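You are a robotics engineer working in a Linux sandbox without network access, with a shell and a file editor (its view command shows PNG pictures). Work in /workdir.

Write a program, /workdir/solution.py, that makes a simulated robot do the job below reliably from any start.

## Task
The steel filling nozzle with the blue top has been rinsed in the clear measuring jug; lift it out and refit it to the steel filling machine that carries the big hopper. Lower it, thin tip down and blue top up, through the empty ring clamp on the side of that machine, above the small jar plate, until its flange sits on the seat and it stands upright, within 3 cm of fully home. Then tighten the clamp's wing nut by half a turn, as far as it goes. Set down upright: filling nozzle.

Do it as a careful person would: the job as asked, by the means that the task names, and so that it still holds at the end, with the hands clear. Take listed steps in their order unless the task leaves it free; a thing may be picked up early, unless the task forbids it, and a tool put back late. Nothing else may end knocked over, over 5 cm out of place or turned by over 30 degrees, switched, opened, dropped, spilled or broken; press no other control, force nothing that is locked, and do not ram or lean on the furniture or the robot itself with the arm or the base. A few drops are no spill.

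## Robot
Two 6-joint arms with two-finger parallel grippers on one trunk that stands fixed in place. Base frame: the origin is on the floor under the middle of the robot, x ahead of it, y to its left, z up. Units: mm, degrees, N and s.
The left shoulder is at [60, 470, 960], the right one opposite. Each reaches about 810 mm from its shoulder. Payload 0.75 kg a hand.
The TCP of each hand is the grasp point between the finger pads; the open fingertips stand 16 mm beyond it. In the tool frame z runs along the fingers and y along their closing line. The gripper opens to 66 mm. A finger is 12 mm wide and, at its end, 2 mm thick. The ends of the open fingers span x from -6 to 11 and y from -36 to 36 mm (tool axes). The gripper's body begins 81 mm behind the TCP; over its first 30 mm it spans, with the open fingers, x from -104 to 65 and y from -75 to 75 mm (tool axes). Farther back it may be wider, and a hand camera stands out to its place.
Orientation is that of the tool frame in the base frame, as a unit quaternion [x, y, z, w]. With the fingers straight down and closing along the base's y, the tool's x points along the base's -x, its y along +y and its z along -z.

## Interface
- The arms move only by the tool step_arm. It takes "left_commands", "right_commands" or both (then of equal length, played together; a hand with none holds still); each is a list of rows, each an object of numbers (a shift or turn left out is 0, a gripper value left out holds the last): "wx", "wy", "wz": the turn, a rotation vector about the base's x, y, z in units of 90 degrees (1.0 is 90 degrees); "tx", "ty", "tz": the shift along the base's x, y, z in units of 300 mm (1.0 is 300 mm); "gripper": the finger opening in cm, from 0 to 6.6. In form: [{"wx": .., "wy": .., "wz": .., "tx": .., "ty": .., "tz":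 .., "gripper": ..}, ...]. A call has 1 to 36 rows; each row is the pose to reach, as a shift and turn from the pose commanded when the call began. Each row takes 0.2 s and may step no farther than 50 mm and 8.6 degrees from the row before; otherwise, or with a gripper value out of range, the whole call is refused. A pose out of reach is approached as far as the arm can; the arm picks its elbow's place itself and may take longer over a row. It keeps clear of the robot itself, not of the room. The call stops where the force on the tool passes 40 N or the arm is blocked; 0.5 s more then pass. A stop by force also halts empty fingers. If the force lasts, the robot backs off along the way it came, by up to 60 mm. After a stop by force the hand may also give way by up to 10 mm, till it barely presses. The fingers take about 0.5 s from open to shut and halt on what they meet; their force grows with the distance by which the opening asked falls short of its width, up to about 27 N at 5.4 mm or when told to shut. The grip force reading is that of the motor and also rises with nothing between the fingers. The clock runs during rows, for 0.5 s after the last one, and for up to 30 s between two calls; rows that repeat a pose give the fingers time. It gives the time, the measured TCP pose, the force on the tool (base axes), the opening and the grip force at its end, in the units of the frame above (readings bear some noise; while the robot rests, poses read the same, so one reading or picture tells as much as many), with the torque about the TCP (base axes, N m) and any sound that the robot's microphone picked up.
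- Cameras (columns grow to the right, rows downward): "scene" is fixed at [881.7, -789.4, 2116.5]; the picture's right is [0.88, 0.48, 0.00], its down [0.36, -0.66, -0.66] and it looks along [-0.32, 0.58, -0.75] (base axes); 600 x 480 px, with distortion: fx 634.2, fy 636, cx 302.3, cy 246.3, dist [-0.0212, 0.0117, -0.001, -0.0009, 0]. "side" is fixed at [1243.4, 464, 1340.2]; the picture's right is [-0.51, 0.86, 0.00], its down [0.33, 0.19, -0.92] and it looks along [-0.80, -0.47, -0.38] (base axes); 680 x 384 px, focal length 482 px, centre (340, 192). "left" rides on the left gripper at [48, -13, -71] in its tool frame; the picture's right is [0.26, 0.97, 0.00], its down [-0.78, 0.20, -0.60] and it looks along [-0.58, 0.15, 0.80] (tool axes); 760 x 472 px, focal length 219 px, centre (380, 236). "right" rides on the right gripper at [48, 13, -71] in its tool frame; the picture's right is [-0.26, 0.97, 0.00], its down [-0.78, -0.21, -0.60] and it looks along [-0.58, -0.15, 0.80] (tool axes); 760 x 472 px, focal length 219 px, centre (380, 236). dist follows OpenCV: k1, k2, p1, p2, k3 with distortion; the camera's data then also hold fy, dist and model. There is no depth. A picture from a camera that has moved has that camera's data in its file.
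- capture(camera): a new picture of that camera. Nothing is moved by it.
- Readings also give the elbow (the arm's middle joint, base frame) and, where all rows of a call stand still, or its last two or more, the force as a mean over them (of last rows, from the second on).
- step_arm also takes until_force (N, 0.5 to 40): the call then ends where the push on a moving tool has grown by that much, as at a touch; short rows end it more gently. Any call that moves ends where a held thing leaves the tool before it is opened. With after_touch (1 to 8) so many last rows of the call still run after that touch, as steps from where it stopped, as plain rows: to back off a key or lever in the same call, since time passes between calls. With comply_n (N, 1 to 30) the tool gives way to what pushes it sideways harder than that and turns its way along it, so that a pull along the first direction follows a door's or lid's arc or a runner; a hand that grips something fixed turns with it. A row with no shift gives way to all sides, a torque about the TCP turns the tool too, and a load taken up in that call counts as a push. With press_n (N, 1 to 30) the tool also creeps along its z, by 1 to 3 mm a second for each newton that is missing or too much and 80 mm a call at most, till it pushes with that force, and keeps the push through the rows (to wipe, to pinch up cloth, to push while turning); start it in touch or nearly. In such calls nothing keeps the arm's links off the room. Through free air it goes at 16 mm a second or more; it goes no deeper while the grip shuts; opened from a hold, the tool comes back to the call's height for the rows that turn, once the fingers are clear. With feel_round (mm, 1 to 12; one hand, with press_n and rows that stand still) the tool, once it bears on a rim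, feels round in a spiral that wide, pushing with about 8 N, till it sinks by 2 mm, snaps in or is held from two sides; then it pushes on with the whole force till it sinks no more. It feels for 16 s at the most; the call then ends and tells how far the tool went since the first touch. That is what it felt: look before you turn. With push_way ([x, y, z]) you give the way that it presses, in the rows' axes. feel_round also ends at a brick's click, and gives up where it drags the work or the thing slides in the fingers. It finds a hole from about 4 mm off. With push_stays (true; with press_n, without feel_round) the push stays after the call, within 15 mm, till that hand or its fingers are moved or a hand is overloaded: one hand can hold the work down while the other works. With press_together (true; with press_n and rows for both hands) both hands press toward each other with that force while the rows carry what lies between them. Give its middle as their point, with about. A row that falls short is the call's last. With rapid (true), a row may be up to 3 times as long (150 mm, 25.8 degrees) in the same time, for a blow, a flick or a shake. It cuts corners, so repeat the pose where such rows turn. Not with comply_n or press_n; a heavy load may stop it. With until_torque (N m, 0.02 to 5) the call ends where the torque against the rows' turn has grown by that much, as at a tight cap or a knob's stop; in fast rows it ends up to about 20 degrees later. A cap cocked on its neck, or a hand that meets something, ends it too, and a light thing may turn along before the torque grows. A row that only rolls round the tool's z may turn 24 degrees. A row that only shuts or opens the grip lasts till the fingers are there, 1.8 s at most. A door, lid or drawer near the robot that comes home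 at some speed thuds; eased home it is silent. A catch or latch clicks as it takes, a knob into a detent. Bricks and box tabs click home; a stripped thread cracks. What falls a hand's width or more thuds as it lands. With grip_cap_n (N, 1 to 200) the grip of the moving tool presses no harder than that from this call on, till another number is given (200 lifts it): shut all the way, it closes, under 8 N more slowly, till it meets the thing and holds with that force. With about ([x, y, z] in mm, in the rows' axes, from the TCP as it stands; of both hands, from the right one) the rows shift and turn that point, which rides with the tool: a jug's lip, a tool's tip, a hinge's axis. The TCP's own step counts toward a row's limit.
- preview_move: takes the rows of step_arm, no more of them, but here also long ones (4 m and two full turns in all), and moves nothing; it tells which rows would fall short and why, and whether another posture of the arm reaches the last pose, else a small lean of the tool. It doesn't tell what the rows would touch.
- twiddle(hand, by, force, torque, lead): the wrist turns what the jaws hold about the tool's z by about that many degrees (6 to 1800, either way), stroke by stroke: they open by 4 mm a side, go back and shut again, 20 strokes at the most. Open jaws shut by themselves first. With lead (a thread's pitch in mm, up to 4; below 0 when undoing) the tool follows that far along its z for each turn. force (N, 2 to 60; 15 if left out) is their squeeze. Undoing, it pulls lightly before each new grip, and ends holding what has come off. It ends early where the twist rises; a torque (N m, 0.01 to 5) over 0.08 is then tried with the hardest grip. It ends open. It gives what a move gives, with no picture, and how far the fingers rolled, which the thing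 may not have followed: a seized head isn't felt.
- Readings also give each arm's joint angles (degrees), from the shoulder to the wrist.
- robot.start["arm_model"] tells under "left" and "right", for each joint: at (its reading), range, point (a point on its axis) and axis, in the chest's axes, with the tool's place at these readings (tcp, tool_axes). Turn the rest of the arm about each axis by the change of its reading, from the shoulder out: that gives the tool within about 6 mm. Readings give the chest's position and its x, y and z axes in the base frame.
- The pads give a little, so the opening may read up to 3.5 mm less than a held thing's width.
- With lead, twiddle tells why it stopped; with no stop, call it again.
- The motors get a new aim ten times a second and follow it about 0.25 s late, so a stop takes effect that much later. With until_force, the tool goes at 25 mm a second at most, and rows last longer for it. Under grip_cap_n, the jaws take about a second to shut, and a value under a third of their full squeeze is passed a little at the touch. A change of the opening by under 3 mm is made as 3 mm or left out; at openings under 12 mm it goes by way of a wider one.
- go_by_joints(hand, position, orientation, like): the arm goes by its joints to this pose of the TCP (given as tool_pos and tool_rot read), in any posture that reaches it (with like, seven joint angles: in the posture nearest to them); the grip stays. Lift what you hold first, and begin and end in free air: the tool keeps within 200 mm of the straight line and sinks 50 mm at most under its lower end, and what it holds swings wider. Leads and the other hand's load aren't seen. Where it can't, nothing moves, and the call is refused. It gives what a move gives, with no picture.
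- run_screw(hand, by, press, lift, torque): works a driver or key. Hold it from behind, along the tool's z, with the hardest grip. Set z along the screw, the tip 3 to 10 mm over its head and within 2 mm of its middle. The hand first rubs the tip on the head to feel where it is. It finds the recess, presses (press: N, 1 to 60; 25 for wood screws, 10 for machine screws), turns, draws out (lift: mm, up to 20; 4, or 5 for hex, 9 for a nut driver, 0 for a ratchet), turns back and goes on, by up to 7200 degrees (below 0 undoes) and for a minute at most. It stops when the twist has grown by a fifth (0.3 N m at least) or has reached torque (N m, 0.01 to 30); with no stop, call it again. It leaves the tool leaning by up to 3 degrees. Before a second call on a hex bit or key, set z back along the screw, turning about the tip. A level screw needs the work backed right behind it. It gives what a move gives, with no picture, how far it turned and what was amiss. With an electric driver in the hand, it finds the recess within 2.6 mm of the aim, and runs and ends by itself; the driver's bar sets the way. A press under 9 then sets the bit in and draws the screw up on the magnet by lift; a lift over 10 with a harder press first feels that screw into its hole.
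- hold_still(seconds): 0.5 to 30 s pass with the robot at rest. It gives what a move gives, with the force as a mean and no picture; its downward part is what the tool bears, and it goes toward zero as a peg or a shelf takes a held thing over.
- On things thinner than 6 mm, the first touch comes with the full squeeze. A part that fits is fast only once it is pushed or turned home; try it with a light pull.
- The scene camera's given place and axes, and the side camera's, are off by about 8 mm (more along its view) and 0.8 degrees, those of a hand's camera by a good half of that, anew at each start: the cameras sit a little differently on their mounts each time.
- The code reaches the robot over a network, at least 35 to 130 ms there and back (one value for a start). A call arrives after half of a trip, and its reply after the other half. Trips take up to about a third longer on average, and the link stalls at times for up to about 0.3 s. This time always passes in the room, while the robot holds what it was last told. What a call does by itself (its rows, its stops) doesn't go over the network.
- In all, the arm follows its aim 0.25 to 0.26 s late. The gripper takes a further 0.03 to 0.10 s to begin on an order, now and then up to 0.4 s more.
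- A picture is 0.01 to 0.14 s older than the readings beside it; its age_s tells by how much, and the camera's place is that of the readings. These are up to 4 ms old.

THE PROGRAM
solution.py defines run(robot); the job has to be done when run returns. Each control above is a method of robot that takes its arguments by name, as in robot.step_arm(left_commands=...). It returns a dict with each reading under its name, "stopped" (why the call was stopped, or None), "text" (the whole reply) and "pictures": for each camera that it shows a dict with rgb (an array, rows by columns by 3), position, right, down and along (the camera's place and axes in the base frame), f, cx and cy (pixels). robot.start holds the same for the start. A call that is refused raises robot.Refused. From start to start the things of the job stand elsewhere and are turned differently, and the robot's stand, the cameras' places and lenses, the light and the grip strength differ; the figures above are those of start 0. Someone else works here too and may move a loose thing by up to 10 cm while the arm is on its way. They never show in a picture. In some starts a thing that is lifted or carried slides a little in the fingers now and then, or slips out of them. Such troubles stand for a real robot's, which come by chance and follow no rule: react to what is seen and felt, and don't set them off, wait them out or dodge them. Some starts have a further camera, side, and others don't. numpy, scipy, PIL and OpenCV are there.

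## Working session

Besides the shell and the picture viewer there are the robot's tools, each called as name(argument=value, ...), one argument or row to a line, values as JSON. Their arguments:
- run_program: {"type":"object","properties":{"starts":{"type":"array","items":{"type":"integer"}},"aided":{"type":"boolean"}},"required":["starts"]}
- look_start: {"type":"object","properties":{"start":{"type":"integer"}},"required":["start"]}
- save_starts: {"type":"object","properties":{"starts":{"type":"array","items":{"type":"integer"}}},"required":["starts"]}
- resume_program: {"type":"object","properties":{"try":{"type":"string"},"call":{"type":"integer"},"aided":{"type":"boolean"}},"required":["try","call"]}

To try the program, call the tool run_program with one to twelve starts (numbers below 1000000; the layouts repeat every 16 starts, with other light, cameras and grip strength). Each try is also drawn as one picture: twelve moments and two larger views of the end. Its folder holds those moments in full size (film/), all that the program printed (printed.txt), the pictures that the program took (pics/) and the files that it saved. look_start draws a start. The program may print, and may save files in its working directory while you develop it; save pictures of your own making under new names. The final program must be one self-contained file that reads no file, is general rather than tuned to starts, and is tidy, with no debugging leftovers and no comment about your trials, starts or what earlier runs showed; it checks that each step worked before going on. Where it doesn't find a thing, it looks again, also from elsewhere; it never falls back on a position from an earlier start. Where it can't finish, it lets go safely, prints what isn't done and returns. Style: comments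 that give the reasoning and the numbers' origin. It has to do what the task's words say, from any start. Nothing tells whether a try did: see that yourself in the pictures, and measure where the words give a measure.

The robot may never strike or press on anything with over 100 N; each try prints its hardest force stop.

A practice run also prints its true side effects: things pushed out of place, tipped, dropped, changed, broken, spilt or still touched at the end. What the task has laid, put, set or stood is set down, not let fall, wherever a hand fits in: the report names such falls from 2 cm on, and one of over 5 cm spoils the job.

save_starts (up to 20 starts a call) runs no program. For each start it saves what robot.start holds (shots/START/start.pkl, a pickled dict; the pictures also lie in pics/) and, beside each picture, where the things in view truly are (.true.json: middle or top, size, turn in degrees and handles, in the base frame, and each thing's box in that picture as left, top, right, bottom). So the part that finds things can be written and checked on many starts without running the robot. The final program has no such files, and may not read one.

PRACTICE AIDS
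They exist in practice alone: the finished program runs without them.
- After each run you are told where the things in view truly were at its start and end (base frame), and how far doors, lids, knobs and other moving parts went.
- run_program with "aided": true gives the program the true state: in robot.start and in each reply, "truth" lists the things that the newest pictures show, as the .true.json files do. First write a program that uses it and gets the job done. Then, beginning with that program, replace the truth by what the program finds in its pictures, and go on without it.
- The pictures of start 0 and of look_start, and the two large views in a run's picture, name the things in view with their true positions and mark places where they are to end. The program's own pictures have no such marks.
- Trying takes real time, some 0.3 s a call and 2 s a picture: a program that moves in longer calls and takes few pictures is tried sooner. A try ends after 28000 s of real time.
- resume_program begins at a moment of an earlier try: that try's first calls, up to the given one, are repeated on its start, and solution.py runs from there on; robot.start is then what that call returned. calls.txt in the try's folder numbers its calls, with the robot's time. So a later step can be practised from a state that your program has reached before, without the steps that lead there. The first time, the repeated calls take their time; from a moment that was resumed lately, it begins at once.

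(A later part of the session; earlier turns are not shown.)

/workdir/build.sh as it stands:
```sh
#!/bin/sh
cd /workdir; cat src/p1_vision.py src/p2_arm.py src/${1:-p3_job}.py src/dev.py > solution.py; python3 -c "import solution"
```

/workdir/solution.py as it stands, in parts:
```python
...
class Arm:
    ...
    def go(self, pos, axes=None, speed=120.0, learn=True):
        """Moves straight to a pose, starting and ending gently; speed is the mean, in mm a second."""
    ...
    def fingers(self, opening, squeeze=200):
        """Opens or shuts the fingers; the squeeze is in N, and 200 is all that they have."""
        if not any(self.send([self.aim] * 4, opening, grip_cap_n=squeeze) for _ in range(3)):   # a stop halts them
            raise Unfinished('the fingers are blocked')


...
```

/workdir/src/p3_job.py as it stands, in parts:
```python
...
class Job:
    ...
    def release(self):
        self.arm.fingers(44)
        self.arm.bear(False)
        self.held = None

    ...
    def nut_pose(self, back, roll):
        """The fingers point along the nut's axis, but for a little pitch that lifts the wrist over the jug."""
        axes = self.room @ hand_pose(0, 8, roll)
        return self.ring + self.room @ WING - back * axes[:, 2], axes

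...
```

```bash
cd /workdir && cat src/p1_vision.py
```

```text
"""Lifts the filling nozzle out of the jug, seats it in the machine's ring clamp and tightens the wing nut.

The hand works level, with its camera on top: that camera then sees the nozzle, and the ring under it, between
the fingers. Things are measured by fitting their outlines to the edges in a picture. The room's upright and
level edges tell how the camera is truly turned, and from that the arm learns its joints' zero errors.
Units are mm and degrees, in the base frame.
"""
import cv2
import numpy as np
from scipy.spatial.transform import Rotation

UP = np.array([0.0, 0.0, 1.0])

# The sizes of the things are measured from close pictures of them.
NOZZLE_LENGTH = 232.0
CAP_RADIUS, CAP_HEIGHT = 14.3, 7.7
# Places on the machine count from the ring's middle, at the height of the wing nut's axis; x is along that axis.
WING = np.array([-34.4, -48.3, 0.0])    # middle of the wing, a plate of 32 by 16 mm
HOPPER = np.array([100.0, 155.0, 0.0])  # the hopper's axis
BUTTON = np.array([-75.0, 160.0, -70.0])
RING_TOP, SEAT = 10.0, -4.0
BENCH = -175.0
JUG_RADIUS, JUG_DEPTH = 60.0, 141.0
CAP_IN_JUG = 61.0                       # the cap's top while the nozzle stands in the jug
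CAP_AT_HOME = 124.0                     # and with the flange on the seat
CAP_ON_RING = 134.0                     # and with the flange on the ring's top


class Unfinished(Exception):
    """A step can't be done; the message says what is amiss."""


# ---------------------------------------------------------------- geometry

def unit(v):
    return v / np.linalg.norm(v, axis=-1, keepdims=True)


def turn(degrees):
    """The rotation matrix of a rotation vector."""
    return Rotation.from_rotvec(np.radians(degrees)).as_matrix()


def turn_between(old, new):
    """The rotation vector that takes one orientation to another."""
    return np.degrees(Rotation.from_matrix(new @ old.T).as_rotvec())


def angle_between(a, b):
    return np.degrees(np.arccos(np.clip(np.sum(unit(a) * unit(b), -1), -1, 1)))


def swing(a, b):
    """The least rotation that takes direction a to direction b."""
    return turn(unit(np.cross(a, b) + 1e-12) * angle_between(a, b))


def bearing(v):
    return np.degrees(np.arctan2(v[1], v[0]))


def hand_pose(heading, pitch=0.0, roll=0.0):
    """Tool axes with the fingers along the heading, pitch below level; at roll 0 the camera is on top."""
    level = np.array([[0, 0, 1.0], [0, -1, 0], [1, 0, 0]])
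    return Rotation.from_euler('ZYX', [heading, pitch, roll], degrees=True).as_matrix() @ level


def grid(*axes):
    return np.stack(np.meshgrid(*axes, indexing='ij'), -1).reshape(-1, len(axes))


def span(reach, step):
    return step * np.arange(-round(reach / step), round(reach / step) + 1)


def directions(middle, reach, step):
    """Directions spread evenly, step degrees apart, up to reach degrees from the middle one."""
    i = np.arange(max(1, int(2 * np.pi * (1 - np.cos(np.radians(reach))) / np.radians(step) ** 2)))
    z = 1 - i * np.radians(step) ** 2 / (2 * np.pi)
    around, r = i * np.pi * (3 - np.sqrt(5)), np.sqrt(1 - z * z)    # the golden angle
    return np.c_[r * np.cos(around), r * np.sin(around), z] @ swing(UP, middle).T


# ---------------------------------------------------------------- pictures

class View:
    """A picture and its camera; the columns of axes are right, down and along."""

    def __init__(self, picture):
        self.pos = np.array(picture['position'], float)
        self.axes = Rotation.from_matrix(np.array([picture[k] for k in ('right', 'down', 'along')]).T).as_matrix()
        self.lens = np.array([[picture['f'], 0, picture['cx'] - 0.5],
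                              [0, picture.get('fy', picture['f']), picture['cy'] - 0.5], [0, 0, 1]])
        self.dist = np.array(picture.get('dist', np.zeros(5)), float)
        self.rgb = np.asarray(picture['rgb'], np.float32)
        self.grey = cv2.cvtColor(self.rgb, cv2.COLOR_RGB2GRAY)

    def project(self, points):
        c = (points - self.pos) @ self.axes
        depth = np.maximum(c[..., 2], 1e-3)
        x, y = c[..., 0] / depth, c[..., 1] / depth
        if self.dist.any():
            k1, k2, p1, p2, k3 = self.dist
            r2 = np.minimum(x * x + y * y, 1.0)     # the lens model holds only within the picture
            g = 1 + r2 * (k1 + r2 * (k2 + r2 * k3))
            x, y = x * g + 2 * p1 * x * y + p2 * (r2 + 2 * x * x), y * g + 2 * p2 * x * y + p1 * (r2 + 2 * y * y)
        return np.stack([x, y], -1) * self.lens.diagonal()[:2] + self.lens[:2, 2]

    def rays(self, pixels):
        pixels = np.asarray(pixels, float)
        xy = cv2.undistortPoints(pixels.reshape(-1, 1, 2), self.lens, self.dist).reshape(-1, 2)
        return (unit(np.c_[xy, np.ones(len(xy))]) @ self.axes.T).reshape(pixels.shape[:-1] + (3,))

    def share_of(self, channel):
        """How far a colour outshines the other two, as a share of it: the same in dim and bright light."""
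        others = np.delete(self.rgb, channel, 2).max(2)
        return (self.rgb[..., channel] - others) / (self.rgb[..., channel] + 20)


def room_axes(view, guesses):
    """The room's three edge directions as this view has them, and the inverse covariance of that turn.

    Each straight edge spans a plane with the camera, and that plane holds one of the three directions.
    """
    found = cv2.createLineSegmentDetector().detect(view.grey.astype(np.uint8))[0]
    ends = np.zeros((0, 2, 2)) if found is None else found.reshape(-1, 2, 2)
    length = np.linalg.norm(ends[:, 0] - ends[:, 1], axis=1)
    # The black fingers' long edges would outvote the room's.
    column, row = np.clip(ends.mean(1), 0, np.array(view.grey.shape[::-1]) - 1).astype(int).T
    darker_side = cv2.erode(cv2.blur(view.grey, (3, 3)), np.ones((5, 5)))[row, column]
    useful = (length > 14) & (darker_side > 0.45 * np.percentile(view.grey, 75))
    ends, length = ends[useful], length[useful]
    if len(ends) < 30:
        return guesses[len(guesses) // 2], np.eye(3) * 1e-6
    rays = view.rays(ends)
    normal = unit(np.cross(rays[:, 0], rays[:, 1]))
    noise = np.hypot(0.5 / length, 0.004)           # half a pixel over the edge's length, in radians
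    votes = np.exp(-0.5 * (np.abs(normal @ guesses).min(2) / np.hypot(noise, 0.008)) ** 2) @ np.minimum(length, 80)
    axes = guesses[votes.argmax()]
    for i in range(12):
        which = np.abs(normal @ axes).argmin(1)
        miss = np.sum(normal * axes.T[which], 1)
        spread = np.hypot(noise, 0.008 * 0.6 ** i)
        weight = np.exp(-0.5 * (miss / (2 * spread)) ** 2) / spread ** 2
        slope = np.radians(np.cross(axes.T[which], normal))
        information = slope.T @ (slope * weight[:, None]) + np.eye(3) * 1e-2
        axes = turn(-np.linalg.solve(information, slope.T @ (weight * miss))) @ axes
    return axes, information


def find_room(view):
    """The room's axes, x being the one nearest to the robot's. The bench and the machine stand square in it."""
    heading = bearing(room_axes(view, turn(grid(span(2, 1.0), span(2, 1.0), span(45, 1.0))))[0][:, 0])
    return turn(UP * heading * (abs(heading) > 3))      # a smaller turn is within the camera's own error


def view_error(view, room, doubt):
    """The turn, of up to doubt degrees, that sets a view right, and its covariance."""
    steps = span(doubt, 1.0)
    axes, information = room_axes(view, turn(grid(steps, steps, steps)) @ room)
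    return turn_between(axes, room), np.linalg.inv(information)


# ---------------------------------------------------------------- outlines
# An outline is a list of (points, sign). With sign 1 the picture is brighter to the left of the line's way,
# with -1 to its right; steel mirrors its surroundings, so its edges have sign 0: either side may be brighter.
# The shapes take one pose or a whole array of poses.

def line(a, b, pieces):
    return np.linspace(np.asarray(a, float), np.asarray(b, float), pieces + 1)


class Round:
    """A turned part as seen from an eye. Angles count from the side that faces the eye, to the right."""

    def __init__(self, origin, axis, eye):
        origin, axis = np.broadcast_arrays(origin, axis)
        self.eye_height = np.sum((eye - origin) * axis, -1, keepdims=True)
        across = eye - origin - self.eye_height * axis
        self.eye_distance = np.linalg.norm(across, axis=-1, keepdims=True)
        front = across / self.eye_distance
        self.origin = origin[..., None, :]
        self.frame = np.stack([front, np.cross(axis, front), axis], -2)

    def points(self, radius, height, angle):
        angle = np.radians(angle)
        local = np.broadcast_arrays(radius * np.cos(angle), radius * np.sin(angle), height)
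        return self.origin + np.stack(local, -1) @ self.frame

    def arc(self, radius, height, first, last, pieces):
        return self.points(radius, height, line(first, last, pieces))

    def flanks(self, upper, lower, pieces, sign=0):
        """Both sides of the cone between two circles, each given as (radius, height)."""
        radius, height = line(upper, lower, pieces).T
        at_eye = upper[0] + (lower[0] - upper[0]) * (self.eye_height - upper[1]) / (lower[1] - upper[1])
        angle = np.degrees(np.arccos(np.clip(at_eye / self.eye_distance, -1, 1)))
        return [(self.points(radius, height, angle), sign), (self.points(radius, height, -angle)[..., ::-1, :], sign)]


def nozzle_outline(top, axis, eye):
    """top is the middle of the cap's top, and axis points from the tip to it."""
    body = Round(top, axis, eye)
    crest = np.where(body.eye_height > 0, line(-100, -260, 16), line(-75, 75, 16))
    cap = [(body.points(CAP_RADIUS - 0.6, -0.3, crest), 1), (body.arc(CAP_RADIUS, -CAP_HEIGHT, 65, -65, 16), 1),
           *body.flanks((CAP_RADIUS, -2), (CAP_RADIUS, -7), 6, 1)]
    label = [(body.arc(14, -17.3, -65, 65, 16), -1), (body.arc(14, -42.6, -55, 55, 12), 1),
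             *body.flanks((14, -11), (14, -42), 8)]
    flange = [(body.arc(25, -124.8, -125, 125, 50), 0), (body.arc(13.7, -120.8, -60, 60, 8), 0)]
    return cap + label + flange + body.flanks((13.7, -75), (13.7, -115), 10)


def ring_outline(ring, eye):
    clamp = Round(ring, UP, eye)
    return [(clamp.arc(20.2, RING_TOP, 0, 360, 44), 0), (clamp.arc(30.85, 9.1, 0, 360, 56), 0),
            (clamp.arc(30.85, -11.3, -55, 55, 20), 0), (clamp.arc(9.3, SEAT, 70, 290, 20), 0)]


def wing_outline(ring, room):
    """The wing's rim; it lies flat at both ends of its half turn."""
    sides = [line([-8, -14, 0], [-8, 14, 0], 14), line([-6, -16, 0], [6, -16, 0], 6), line([-6, 16, 0], [6, 16, 0], 6),
             line([8, -14, 0], [8, -6, 0], 4), line([8, 6, 0], [8, 14, 0], 4)]
    return [(ring[..., None, :] + (WING + side) @ room.T, 0) for side in sides]


def machine_outline(ring, room, eye):
    hopper, clamp = Round(ring + room @ HOPPER, UP, eye), Round(ring, UP, eye)
    turned = [(hopper.arc(104, 246, -90, 90, 14), 0), *hopper.flanks((99.5, 236), (99.5, 139), 7),
              *hopper.flanks((99.5, 134), (29, 34), 7), (hopper.arc(16, 279, 0, 360, 6), 0),
              (clamp.arc(20, RING_TOP, 0, 360, 12), 0), (clamp.arc(30.6, 9.1, 0, 360, 12), 0)]
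    housing = [line([-130, 92, -84], [180, 92, -84], 10), line([-130, 92, -84], [-130, 440, -84], 10)]
    jar_plate = [line([-58, 58, -171], [-58, -58, -171], 4), line([-58, -58, -171], [58, -58, -171], 4),
                 line([58, -58, -171], [58, 58, -171], 4)]
    jar_guide = [line([34, -24, -157], [34, 22, -157], 5), line([-24, 34, -157], [22, 34, -157], 5)]
    return turned + [(ring[..., None, :] + edge @ room.T, 0) for edge in housing + jar_plate + jar_guide]


def finger_outline(opening):
    """The fingers' inner edges and ends, in the tool frame."""
    edges = [line([-21.0, 5.2, -39.6], [-2.3, 0.2, 13.8], 30), line([-0.3, 0, 15.4], [6.4, 0, 15.4], 8),
             line([8.1, 2.8, 14.1], [13.2, 12.3, -9.6], 20)]
    return [((edge + [0, opening / 2, 0]) * [1, side, 1], side) for side in (-1, 1) for edge in edges]


def trace(view, outline):
    """The middle of each piece of an outline in the picture, its normal there and its sign."""
    counts = np.array([points.shape[-2] for points, _ in outline])
    points = np.concatenate([points for points, _ in outline], -2)
    first = np.delete(np.arange(counts.sum()), counts.cumsum() - 1)
    pixels = view.project(points)
    a, b = pixels[..., first, :], pixels[..., first + 1, :]
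    return (a + b) / 2, unit(b - a + 1e-9)[..., ::-1] * [1, -1], np.repeat([sign for _, sign in outline], counts - 1)


class Edges:
    """Matches outlines with the edges of an image. A step of `faint` grey levels a pixel counts half."""

    def __init__(self, view, image, faint):
        self.view, self.image, self.faint = view, image.astype(np.float32), faint
        smooth = cv2.GaussianBlur(self.image, (0, 0), 0.7)
        gx, gy = (cv2.Sobel(smooth, cv2.CV_32F, i, 1 - i, scale=0.125) for i in (1, 0))
        power = gx * gx + gy * gy + faint ** 2
        # The edges' direction, and the same at double angle, which has no sign.
        self.field = np.dstack([gx / np.sqrt(power), gy / np.sqrt(power), (gx * gx - gy * gy) / power,
                                2 * gx * gy / power])

    def scores(self, shape, poses, blur):
        """How well the shape lies along edges, within about blur pixels, at each pose: 0 by chance, 1 at best."""
        field = cv2.GaussianBlur(self.field, (0, 0), blur)
        result = []
        for part in np.array_split(poses, len(poses) // 1000 + 1):
            pixels, normal, sign = trace(self.view, shape(part))
            seen = cv2.remap(field, pixels.astype(np.float32), None, cv2.INTER_LINEAR)
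            nx, ny = normal[..., 0], normal[..., 1]
            unsigned = seen[..., 2] * (nx * nx - ny * ny) + seen[..., 3] * 2 * nx * ny
            result.append(np.where(sign == 0, unsigned, sign * (seen[..., 0] * nx + seen[..., 1] * ny)).mean(1))
        return np.concatenate(result)

    def inside(self, pixels):
        return np.all((pixels > 3) & (pixels < np.array(self.image.shape[::-1]) - 4), 1)

    def nearest(self, pixels, normal, sign, reach):
        """The way along each normal to the best edge within reach, and a weight of 0 to 1 for its strength."""
        steps = span(reach + 2, 0.5)
        across = pixels[:, None] + steps[:, None] * normal[:, None]
        along = normal[:, None, ::-1] * [-1, 1]
        profile = np.mean([cv2.remap(self.image, (across + k * along).astype(np.float32), None, cv2.INTER_CUBIC,
                                     borderMode=cv2.BORDER_REPLICATE) for k in (-1, 0, 1)], 0)
        slope = (profile[:, 4:] - profile[:, :-4]) / 2
        slope = np.where(sign[:, None] == 0, np.abs(slope), sign[:, None] * slope)
        before, here, after, steps = slope[:, :-2], slope[:, 1:-1], slope[:, 2:], steps[3:-3]
        peaks = (here > np.maximum(before, 0)) & (here >= after)
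        merit = peaks * here / (np.abs(here) + 2 * self.faint) * np.exp(-(steps / reach) ** 2)
        best = np.arange(len(pixels)), merit.argmax(1)
        a, b, c = before[best], here[best], after[best]
        weight = self.inside(pixels) * peaks[best] * b * b / (b * b + self.faint ** 2)
        return np.where(weight > 0, steps[best[1]] + 0.25 * (a - c) / np.minimum(a - 2 * b + c, -1e-6), 0), weight

    def fit(self, shape, pose, spread, reach, expected=None):
        """Draws the shape onto the edges, from a pose that is up to reach pixels off.

        spread is how far each number may lie from the expected one. Gives the pose, and the share of the
        outline that lies on edges in the end.
        """
        pose, spread = np.array(pose, float), np.array(spread, float)
        expected = pose.copy() if expected is None else expected
        nudge = spread * 1e-3
        for reach in np.linspace(reach, 2, 7):
            pixels, normal, sign = trace(self.view, shape(np.vstack([pose, pose + np.diag(nudge)])))
            miss, weight = self.nearest(pixels[0], normal[0], sign, reach)
            slope = np.sum((pixels[1:] - pixels[0]) * normal[0], -1).T / nudge
            step, noise = np.zeros(len(pose)), reach / 3
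            for _ in range(5):      # pieces that are hidden, or lie on another edge, lose their say
                say = weight / (1 + ((miss - slope @ step) / noise) ** 2) ** 2 / noise ** 2
                step = np.linalg.solve(slope.T @ (slope * say[:, None]) + np.diag(spread ** -2),
                                       slope.T @ (say * miss) + (expected - pose) / spread ** 2)
            pose += step
        in_view = max(0.8, self.inside(pixels[0]).mean())       # a fifth may be cut off at no cost
        return pose, float(np.mean(weight * np.exp(-(miss - slope @ step) ** 2)) / in_view)

    def search(self, shape, poses, spread, blur, keep=4, bonus=0.0, expected=None):
        """Fits the shape from the best few of the poses, and gives the best fit."""
        order = np.argsort(-self.scores(shape, poses, blur) - bonus)[:keep]
        return max((self.fit(shape, poses[i], spread, 2 * blur + 1, expected) for i in order), key=lambda f: f[1])


# ---------------------------------------------------------------- finding things

class Nozzle:
    """A pose of the nozzle, and the share of its outline that was seen."""

    def __init__(self, top, axis, seen):
        self.top, self.axis, self.seen = top, axis, seen

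    def below_top(self, depth):
        return self.top - depth * self.axis

    @property
    def tip(self):
        return self.below_top(NOZZLE_LENGTH)

    @property
    def lean(self):
        return angle_between(self.axis, UP)

    def moved(self, shift, rotation):
        return Nozzle(shift + rotation @ self.top, rotation @ self.axis, self.seen)


def cap_places(view, rim, axes, scales):
    """Where the cap's top lies, for each axis, if the rim of a blue patch is the cap's outline.

    The patch's width gives the distance, and its lower edge the height: glare may hide the upper edge.
    """
    rays = view.rays(rim)
    ahead = unit(rays.mean(0) - (axes @ rays.mean(0))[:, None] * axes)
    aside = np.cross(axes, ahead)
    around = np.arctan2(aside @ rays.T, ahead @ rays.T)
    middle = (around.max(1, keepdims=True) + around.min(1, keepdims=True)) / 2
    half = np.ptp(around, axis=1, keepdims=True) / 2 + 0.4 / view.lens[0, 0]    # the rim runs inside the edge
    lowest = np.tan(np.arcsin(axes @ rays.T).min(1, keepdims=True))
    places = []
    for scale in scales:
        distance = scale * CAP_RADIUS / np.sin(half)
        places.append(view.pos + distance * (np.cos(middle) * ahead + np.sin(middle) * aside)
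                      + ((distance - CAP_RADIUS) * lowest + CAP_HEIGHT) * axes)
    return np.concatenate(places), np.tile(axes, (len(scales), 1))


def blue_patches(view):
    """The rims of the blue patches that are solid enough to be the cap, each with its width in pixels."""
    blue = cv2.GaussianBlur(view.rgb[..., 2] - view.rgb[..., :2].max(2), (0, 0), 0.6)
    mask = cv2.GaussianBlur(view.share_of(2), (0, 0), 0.6) > 0.25           # the cap has 0.4 to 0.55
    _, labels, sizes, _ = cv2.connectedComponentsWithStats(mask.astype(np.uint8))
    for label in 1 + np.flatnonzero(sizes[1:, cv2.CC_STAT_AREA] > 12):
        patch = labels == label
        patch = (patch & (blue > 0.4 * np.median(blue[patch]))).astype(np.uint8)    # mirror images are dimmer
        thickness = int(cv2.distanceTransform(patch, cv2.DIST_L2, 3).max() * 0.4) * 2 + 1
        patch = cv2.morphologyEx(patch, cv2.MORPH_OPEN,     # cuts off blue things in the background
                                 cv2.getStructuringElement(cv2.MORPH_ELLIPSE, (thickness, thickness)))
        for part in cv2.findContours(patch, cv2.RETR_EXTERNAL, cv2.CHAIN_APPROX_NONE)[0]:
            rim = cv2.convexHull(part)
            width = max(cv2.minAreaRect(rim)[1])
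            if width >= 5 and cv2.contourArea(part) > max(8, 0.4 * cv2.contourArea(rim)):
                yield rim[:, 0], width


def find_nozzle(view, likely, axis, lean, top=None):
    """What looks most like the nozzle, with its top where likely() allows and its axis within lean degrees.

    It is sought at each blue patch, and from an expected top down along its axis, as after a slide.
    """
    blue = view.rgb[..., 2] - view.rgb[..., :2].mean(2)
    edges = Edges(view, view.grey - 1.5 * np.maximum(blue - 20, 0), 6.0)    # the cap is darker than all else

    def shape(pose):
        return nozzle_outline(pose[..., :3], unit(pose[..., 3:]), view.pos)

    starts = []
    for rim, width in blue_patches(view):
        # The flange is 4.5 cap widths from the top: steps that move it by about 5 px, or less.
        axes = directions(axis, lean, np.clip(80 / width, 1.5 + lean / 60, 5))
        starts.append((np.hstack(cap_places(view, rim, axes, 1 + span(1.5, 0.75) / width)), width))
    if top is not None:
        starts.append((line(np.r_[top + 5 * axis, axis], np.r_[top - 50 * axis, axis], 55), 60))
    found = [Nozzle(top, axis, 0.0)]
    for poses, width in starts:
        poses = poses[likely(poses[:, :3])]
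        if len(poses):
            pose, seen = edges.search(shape, poses, [20, 20, 20, 0.1, 0.1, 0.1], np.clip(width / 25, 1, 2.5),
                                      keep=4 + int(lean / 5))
            found.append(Nozzle(pose[:3], unit(pose[3:]), seen * likely(pose[:3])))
    return max(found, key=lambda nozzle: nozzle.seen)


def near(point, reach):
    return lambda places: np.linalg.norm(places - point, axis=-1) < reach


def find_machine(view, room):
    """The ring's place, from the whole machine's outline and its green button, and how sure that is."""
    edges = Edges(view, view.grey, 3.0)
    green = (view.share_of(1) > 0.2).astype(np.uint8)

    def shape(ring):
        return machine_outline(ring, room, view.pos)

    def button(rings, slack):
        pixels = view.project(rings + room @ BUTTON).astype(np.float32)[:, None]
        return cv2.remap(cv2.dilate(green, np.ones((slack, slack))), pixels, None, cv2.INTER_NEAREST)[:, 0]

    # Wherever an arm could reach the ring, and this camera could see it.
    rings = grid(np.arange(340, 900, 18.0), np.arange(-900, 900, 18.0), np.arange(920, 1140, 24.0))
    rings = rings[np.all(np.abs(view.project(rings) - view.lens[:2, 2]) < view.lens[:2, 2], 1)][:32000]
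    if not len(rings):
        return None, 0.0
    rings = rings[np.argsort(-edges.scores(shape, rings, 4.0) - 0.04 * button(rings, 11))[:40]]
    rings = (rings[:, None] + grid(*[span(12, 6.0)] * 3)).reshape(-1, 3)
    ring, seen = edges.search(shape, rings, [30] * 3, 1.5, bonus=0.08 * button(rings, 5))
    return ring, seen + 0.15 * button(ring[None], 5)[0]


def find_ring(view, room, guess, doubt, height_doubt):
    """The ring's place in a close view, and the share of its outline that was seen."""
    def shape(ring):
        return ring_outline(ring, view.pos) + wing_outline(ring, room)

    edges = Edges(view, view.grey, 4.0)
    step = np.linalg.norm(guess - view.pos) / view.lens[0, 0] * 3       # three pixels
    rings = guess + grid(span(doubt, step), span(doubt, step), span(height_doubt, step))
    return edges.search(shape, rings, [doubt, doubt, height_doubt / 3], 1.5, keep=6, expected=guess)


def find_camera_shift(view, opening):
    """How far a hand's camera sits from its given place, from the fingers in a view given in the tool frame."""
    def shape(shift):
        return [(points - shift[..., None, :], sign) for points, sign in finger_outline(opening)]

    # On a log scale the black fingers stand out from a dim ground as well as from a bright one.
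    edges = Edges(view, 60 * np.log(np.minimum(view.grey, 140) + 10), 8.0)
    return edges.search(shape, grid(*[span(14, 2.0)] * 3), [10] * 3, 3.0)
```

```bash
cd /workdir && cat src/dev.py src/x3.py && ls runs | tail -30
```

```text
# ================= dev hook =================
import pickle as _pk, time as _time, traceback as _tb
np.set_printoptions(precision=1, suppress=True, linewidth=200)
_out = open('dev.txt', 'w'); _print = print
def print(*a, **k):
    _print(*a, file=_out, flush=True)
    if not str(a[0]).startswith(' '): _print('#%d' % len(_LOG), *a)
_LOG = []; _FITS = []; _ARMS = []
class _Spy:
    def __init__(s, robot): s._r = robot; s.start = robot.start; s.Refused = robot.Refused; s.n = 0
    def __getattr__(s, name):
        f = getattr(s._r, name)
        def call(**kw):
            r = f(**kw); s.n += 1
            _LOG.append((name, kw, r))
            for t in r.get('truth') or []:
                if name == 'capture' and t['name'] in ('wide filling nozzle',): print('      truth', t.get('centre'), 'tilt', t.get('tilt'), t.get('foot_top_z'), [(u['name'][:6], u.get('now', u.get('centre'))) for u in r['truth'] if u['name'] in ('clamp wing nut', 'nozzle clamp', 'lotion jug')])
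            return r
        return call
_init = Arm.__init__
def _init2(s, *a): _init(s, *a); _ARMS.append(s); print('  arm', s.side, 'cam', s.camera_pos - s.camera_given, '%.2f' % s.camera_checked, 'err', s.errors)
Arm.__init__ = _init2
def _state(s):
    r = _LOG[-1][2]
    return 'F%s w%.1f/%.0f%s' % (np.round(r[s.side + '_wrist_force']).astype(int), s.opening, s.grip_force, ' STOP ' + str(r['stopped']) if r['stopped'] else '') + (' ' + r['text'].split('\n')[-1] if 'sound' in r['text'] or 'heard' in r['text'] else '')
_follow = Arm.follow
def _follow2(s, path, *a, **k):
    n = len(_LOG); ok = _follow(s, path, *a, **k); p, R = s.forward(path[-1])[:2]
    print('  #%d t%.0f go' % (len(_LOG), _LOG[-1][2]['clock']), p, 'err', s.pos - p, turn_between(R, s.axes), 'dq', s.angles - path[-1], ''.join('-+'[w] for w in s.way), _state(s))
    if not ok: print('stopped', [(l[2]['stopped'] or l[2]['text'][-200:])[:90] for l in _LOG[n:-1]][-1:])
    return ok
Arm.follow = _follow2
_swing = Arm.swing_to
def _swing2(s, q): _swing(s, q); print('  #%d swing' % len(_LOG), s.side, q, s.pos, _state(s))
Arm.swing_to = _swing2
_fing = Arm.fingers
def _fing2(s, *a, **k): _fing(s, *a, **k); print('  #%d fingers' % len(_LOG), a, s.pos, _state(s))
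Arm.fingers = _fing2
_look = Arm.look
_VIEWS = []
def _look2(s):
    e = s.errors.copy(); v = _look(s); v.call = len(_LOG); v.tool = (s.pos, s.axes); v.angles = s.angles
    _VIEWS.append(v); print('  #%d look' % len(_LOG), 'derr', s.errors - e); return v
Arm.look = _look2
_search = Edges.search
def _search2(s, shape, *a, **k):
    pose, seen = _search(s, shape, *a, **k)
    if hasattr(s.view, 'call') and seen > 0.25:
        px, nrm, sg = trace(s.view, shape(pose)); d, w = s.nearest(px, nrm, sg, 2)
        s.view.__dict__.setdefault('marks', []).append((px, (np.abs(d) < .7) & (w > .4), seen))
    return pose, seen
Edges.search = _search2
_fn = find_nozzle
def find_nozzle(*a, **k):
    n = _fn(*a, **k); print('     nozzle', n.top, np.degrees(n.axis[:2]), '%.2f' % n.seen, 'lean range', a[3]); return n
_fr = find_ring
def find_ring(view, room, guess, *a, **k):
    r = _fr(view, room, guess, *a, **k); print('     ring', r[0], 'vs guess', r[0] - guess, '%.2f' % r[1]); return r
def _note(name, text):
    f = getattr(Job, name)
    def g(s, *a, **k):
        n = len(_LOG); r = f(s, *a, **k); t = text(s, a, r)
        if t: print(name, 'from #%d' % n, t)
        return r
    setattr(Job, name, g)
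_note('stand_up', lambda s, a, r: 'lean %.1f' % s.nozzle.lean)
_note('slide_grip', lambda s, a, r: 'held %s %s lean %.1f' % (s.held.top, np.degrees(s.held.axis[1:]), s.nozzle.lean))
_note('lower_to', lambda s, a, r: r >= 9 and a[0][2] > s.ring[2] - 90 and 'CAUGHT %s' % (s.nozzle.tip - s.ring))
_note('stroke', lambda s, a, r: str(r))
_sh = Job.see_held
def _sh2(s):
    h = s.held; v = _sh(s); d = s.held.top - h.top; a = angle_between(s.held.axis, h.axis)
    if np.linalg.norm(d) > 3 or a > 2: print('slid', d, '%.1f deg' % a, 'tip', s.nozzle.tip)
    return v
Job.see_held = _sh2
_sn = Job.see_nozzle
def _sn2(s, *a):
    h = s.nozzle; r = _sn(s, *a)
    if not r: print('nozzle not seen')
    elif s.held is None and np.linalg.norm(s.nozzle.top - h.top) > 30: print('nozzle moved', s.nozzle.top - h.top, 'lean %.0f' % s.nozzle.lean)
    return r
Job.see_nozzle = _sn2
_run = run
def run(robot):
    spy = _Spy(robot); t = _time.time()
    try: _run(spy)
    except Exception: print(_tb.format_exc())
    print('calls', len(_LOG), 'real %.0f s' % (_time.time() - t))
    for v in _VIEWS:
        k = 2; im = cv2.resize(v.rgb[..., ::-1].astype(np.uint8), None, fx=k, fy=k, interpolation=cv2.INTER_CUBIC)
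        for px, ok, seen in getattr(v, 'marks', []):
            for p, o in zip(px, ok):
                if np.abs(p).max() < 2000: cv2.circle(im, tuple(np.round(((p + .5) * k - .5) * 16).astype(int).tolist()), 16, (0, 255, 0) if o else (0, 0, 255), -1, cv2.LINE_AA, 4)
        cv2.imwrite('fit_%03d.jpg' % v.call, im)
    for name, kw, r in _LOG:
        for p in r.get('pictures', {}).values(): p['rgb'] = np.asarray(p['rgb'], np.uint8)
    _pk.dump(dict(start=robot.start, log=_LOG, views=[dict(call=v.call, pos=v.pos, axes=v.axes, tool=v.tool, angles=v.angles) for v in _VIEWS]), open('log.pkl', 'wb'))

# practice only: topple the nozzle in the jug once, or take it too high, to try the recovery
_pick = Job.pick
_done = []
def _pick2(s):
    if not _done:
        _done.append(1); arm = s.arm
        rng = np.random.default_rng(int(np.asarray(s.robot.start['pictures']['scene']['rgb']).sum()))
        a = rng.uniform(0, 360); mode = MODE(rng)
        s.approach()
        if mode == 'high':
            arm.settle(s.nozzle.below_top(10), arm.axes, 2); s.see_nozzle(60, 35); s.grip()
            print('PRACTICE high grip', s.held.top)
            s.approach = lambda: None; g = s.grip
            def once(): s.grip = g; del s.approach
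            s.grip = once
        else:
            arm.settle(s.nozzle.below_top(30), arm.axes, 2); s.see_nozzle(60, 35); s.grip()
            R = turn(8 * (turn(UP * a) @ [0, 1, 0])); tip = s.nozzle.tip
            arm.go(tip + R @ (arm.pos - tip), R @ arm.axes, 25); print('PRACTICE topple toward', a)
            arm.fingers(66); arm.bear(False); s.held = None
            arm.go(arm.pos + 50 * UP - 30 * arm.axes[:, 2]); s.back_off(); s.rise()
    return _pick(s)
Job.pick = _pick2
MODE = lambda rng: 'high' if rng.random() < 0.3 else 'topple'
015_start1
015_start13
015_start14
015_start3
015_start4
015_start5
015_start6
015_start7
016_start0
016_start14
016_start15
016_start2
016_start4
016_start7
016_start8
016_start9
017_start1
017_start10
017_start12
017_start14
017_start4
017_start7
018_start16
018_start17
018_start18
018_start19
018_start20
018_start21
018_start23
018_start30
```

```bash
cd /workdir && grep -n "fingers" runs/018_start30/dev.txt | tail -5; tail -32 runs/018_start30/dev.txt | cut -c1-220; tail -28 runs/018_start16/dev.txt | cut -c1-220
```

```text
90:  #43 fingers (44,) [ 648.5 -487.5 1104.3] F[-3 -1  2] w44.0/0
91:  #44 fingers (66,) [ 648.5 -487.4 1103.8] F[1 0 3] w65.9/0
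97:  #48 fingers (40,) [ 527.3 -535.9 1093.8] F[13 -6 -1] w40.0/0
101:  #52 fingers (0,) [ 601.9 -534.6 1025.6] F[-16   1   1] w9.2/33
107:  #59 fingers (44,) [ 600.3 -531.1 1018.9] F[-10   3   4] w44.0/0
  #40 look derr [ 0. -0. -0.  0. -0.  0. -0.  0.  0.]
     nozzle [ 647.3 -485.9 1175.9] [0.1 0. ] 0.70 lean range 5
  #41 t55 go [ 649.4 -485.9 1099.2] err [-1.1 -1.2  5.9] [ 0.  -0.5 -0. ] dq [-0.2 -0.5 -0.1 -0.4  0.1  0.4] -+++-- F[4 1 7] w25.9/33
      truth [649.0, -481.0, 1044.0] tilt 0 [928.0, 1161.0] [('clamp ', 180.0), ('nozzle', 0.0), ('lotion', [375.0, -637.0, 920.0])]
  #42 look derr [-0. -0. -0.  0. -0.  0. -0. -0. -0.]
     nozzle [ 645.6 -487.6 1161.3] [-0.4 -0.1] 0.68 lean range 5
  #43 fingers (44,) [ 648.5 -487.5 1104.3] F[-3 -1  2] w44.0/0
  #44 fingers (66,) [ 648.5 -487.4 1103.8] F[1 0 3] w65.9/0
  #45 t61 go [ 570.2 -503.8 1104.2] err [0.6 0.2 0.3] [-0.2 -0.1  0.1] dq [-0.   0.1 -0.2 -0.2 -0.  -0.1] --+--+ F[17 -2 -2] w65.9/0
      truth [649.0, -481.0, 1044.0] tilt 0 [928.0, 1160.0] [('clamp ', 180.0), ('nozzle', 0.1), ('lotion', [375.0, -637.0, 920.0])]
  #46 look derr [ 0.  0.  0. -0.  0.  0. -0.  0.  0.]
     nozzle [ 646.9 -486.4 1160.7] [0.1 0.1] 0.76 lean range 5
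  #47 swing right [-13.6 -10.6 126.5 -38.1 -22.1 -55.9] [ 528.1 -534.3 1093.5] F[15 -3  0] w65.9/0
  #48 fingers (40,) [ 527.3 -535.9 1093.8] F[13 -6 -1] w40.0/0
  #49 t67 go [ 562.7 -534.4 1031.4] err [-0.1 -1.5 -1.6] [ 0.1  0.6 -0.1] dq [-0.2  0.  -0.1 -0.6  0.7  0.6] ++-+-- F[-14   2   2] w40.0/0
  #50 t68 go [ 580.5 -534.4 1028.8] err [-1.2 -0.2 -2.2] [-0.   0.5 -0.1] dq [-0.  -0.1  0.2 -0.   0.3 -0. ] ++-++- F[-15   2   0] w40.0/0
  #51 t69 go [ 601.3 -534.4 1025.9] err [-0.3 -0.4 -1.6] [-0.1  0.1 -0.3] dq [ 0.1  0.1  0.2  0.8 -0.1 -0.7] ++-++- F[-14   1   2] w40.0/0
  #52 fingers (0,) [ 601.9 -534.6 1025.6] F[-16   1   1] w9.2/33
  #53 t74 go [ 601.8 -534.4 1025.9] err [-0.4  0.3 -3.1] [-0.6  0.7  0.1] dq [ 0.   0.1  0.1 -0.2  0.5 -0.4] ++--++ F[-27   2   1] w6.2/33
  #54 t78 go [ 601.8 -534.4 1025.9] err [ 0.1  1.6 -3.1] [-0.8  0.5  0.5] dq [ 0.1  0.2  0.  -0.6  0.1 -0.4] -+-+-+ F[-25   4   3] w5.9/33
  #55 t81 go [ 601.8 -534.4 1025.9] err [-0.4  3.  -1.8] [-0.6  0.5  0.6] dq [ 0.2 -0.1  0.1 -0.8  0.4  0. ] ---+-+ F[-11   2 -12] w6.8/33
  #56 t82 go [ 601.8 -534.4 1025.9] err [-0.3  3.3 -2.1] [-3.4  0.4  1.1] dq [ 0.2  0.   0.1 -0.8  0.2 -2.9] -+-+-+ F[-25   2   1] w7.3/33
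  #58 swing right [-10.5  11.3 117.5 -20.8 -32.7 112.3] [ 599.4 -530.4 1018.5] F[-16   4   1] w21.1/0
  #59 fingers (44,) [ 600.3 -531.1 1018.9] F[-10   3   4] w44.0/0
  #60 t87 go [ 567.7 -534.4 1030.6] err [ 0.5  0.4 -0.7] [-0.1 -0.1  0.1] dq [ 0.   0.2 -0.   0.1 -0.4 -0.3] --+--- F[17 -2 -3] w44.0/0
stroke from #46 (180, np.True_)
  #61 t89 go [ 523.2 -533.9 1099.9] err [-1.2 -0.  -0.6] [-0.1  0.1 -0.1] dq [ 0.1 -0.2  0.2  0.3  0.2 -0.4] --+-++ F[14 -3 -3] w44.0/0
      truth [649.0, -481.0, 1044.0] tilt 0 [928.0, 1160.0] [('clamp ', 0.0), ('nozzle', -0.0), ('lotion', [375.0, -637.0, 920.0])]
  #62 look derr [ 0.3 -0.  -0.  -0.1 -0.1  0.1 -0.4  0.   0. ]
     nozzle [ 648.4 -483.3 1162.5] [0.6 0.2] 0.76 lean range 5
Done: the nozzle stands in the ring clamp, and the wing nut is at its stop.
calls 62 real 108 s
  #46 look derr [-0.1 -0.  -0.   0.  -0.  -0.1 -0.   0.   0. ]
     nozzle [ 749.5  318.5 1155.4] [-0.5  0.2] 0.69 lean range 5
  #47 fingers (44,) [ 750.8  316.5 1098.8] F[2 0 0] w43.6/0
  #48 fingers (66,) [ 750.8  316.6 1098.5] F[ 0  0 -1] w65.6/0
  #49 t70 go [ 670.8  317.3 1098.6] err [-0.6  0.8  1. ] [-0.1 -0.4  0.1] dq [-0.  -0.1  0.2 -0.4 -0.5  0.5] +-+--+ F[19 -6 -2] w65.6/0
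      truth [749.0, 319.0, 1044.0] tilt 0 [928.0, 1160.0] [('clamp ', 180.0), ('nozzle', 0.7), ('lotion', [475.0, 38.0, 920.0])]
  #50 look derr [-0.  0.  0.  0.  0. -0.  0.  0.  0.]
     nozzle [ 752.9  318.1 1155.1] [ 0.7 -0.1] 0.81 lean range 5
  #51 swing left [ 28.4  15.7  94.3  70.5 -30.   26.5] [ 632.6  268.4 1078. ] F[16 -7 -2] w65.6/0
  #52 fingers (40,) [ 632.   268.5 1077.3] F[10 -5 -3] w39.6/0
  #53 t77 go [ 667.1  269.6 1027.1] err [ 0.5 -1.3 -4.2] [-0.3  0.8 -0.3] dq [-0.   0.3 -0.1  0.4  0.7 -0. ] -+---+ F[-13   6   4] w39.6/0
  #54 t78 go [ 684.9  269.7 1024.6] err [-0.7 -0.5 -3. ] [-0.1  0.5 -0.2] dq [0.  0.  0.2 0.2 0.3 0. ] -+-++- F[-14   6   2] w39.6/0
  #55 t79 go [ 684.9  269.6 1024.6] err [ 1.  -0.7  1. ] [-0.1 -0.3 -0.3] dq [-0.1  0.1 -0.2 -0.8  0.2  0.7] -+---- F[-9  4  4] w39.6/0
  #56 t81 go [ 705.6  269.7 1021.7] err [-0.2 -0.5 -1.5] [ 0.1  0.1 -0.2] dq [ 0.   0.1  0.1 -0.4  0.1  0.3] -+-++- F[-17   6   1] w39.6/0
  #57 fingers (0,) [ 706.2  269.1 1020.1] F[-16   6   2] w6.8/21
  #58 t86 go [ 706.2  269.6 1021.7] err [-0.1 -0.1 -2.1] [-0.8  0.4  0.3] dq [ 0.1  0.1 -0.1  1.   0.   0. ] ------ F[ 7 -3 -8] w6.2/21
  #59 t90 go [ 706.2  269.6 1021.7] err [-0.3  1.  -2.3] [-0.3  0.4  0.1] dq [-0.1  0.   0.2  0.3  0.1  0.2] --+-+- F[19 -8 -8] w6.0/21
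  #60 t93 go [ 706.2  269.6 1021.7] err [-0.5  1.  -1.6] [-0.2  0.4  0.2] dq [-0.  -0.1  0.2  0.7  0.1 -0.4] +----- F[  0  -1 -10] w6.8/21
  #61 t94 go [ 706.2  269.6 1021.7] err [-0.2  0.6 -2.1] [-1.6  0.3  0.6] dq [ 0.1  0.1  0.   0.7 -0.2  1.1] ++---- F[-16   6   2] w8.0/21
  #62 fingers (44,) [ 706.7  269.7 1020. ] F[-13   4   0] w44.0/0
  #63 t98 go [ 672.   269.7 1026.4] err [0.3 0.6 3.1] [-0.1 -0.3 -0. ] dq [-0.1 -0.2 -0.1 -0.2  0.1  0.1] +-+--+ F[18 -7 -3] w44.0/0
stroke from #50 (180, np.True_)
  #64 t100 go [ 627.3  270.3 1099.5] err [-0.3  1.5  1.1] [ 0.1 -0.   0. ] dq [-0.1 -0.2  0.1  0.1  0.1 -0.3] +-+++- F[15 -7 -3] w44.0/0
      truth [749.0, 319.0, 1044.0] tilt 0 [928.0, 1160.0] [('clamp ', -0.0), ('nozzle', 0.7), ('lotion', [475.0, 38.0, 920.0])]
  #65 look derr [-0. -0. -0.  0.  0.  0. -0. -0.  0.]
     nozzle [ 752.7  317.8 1155.3] [ 1.2 -0.1] 0.81 lean range 5
Done: the nozzle stands in the ring clamp, and the wing nut is at its stop.
calls 65 real 114 s
```

```bash
cd /workdir && cp -r src src_018 && python3 - <<'E'
import re
p='src/p3_job.py'; s=open(p).read()
s=s.replace("""                break
        arm.fingers(44)
        arm.go(*self.nut_pose(45, roll + turned - 15))""","""                break
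        arm.go(arm.pos, None, 30, False)        # takes the strain out of the arm, or it springs as the fingers open
        arm.fingers(44)
        arm.go(*self.nut_pose(45, roll + turned - 15))""")
open(p,'w').write(s)
E
./build.sh && cat src/x3.py >> solution.py && python3 -c "import solution"
```

```text
(no output)
```

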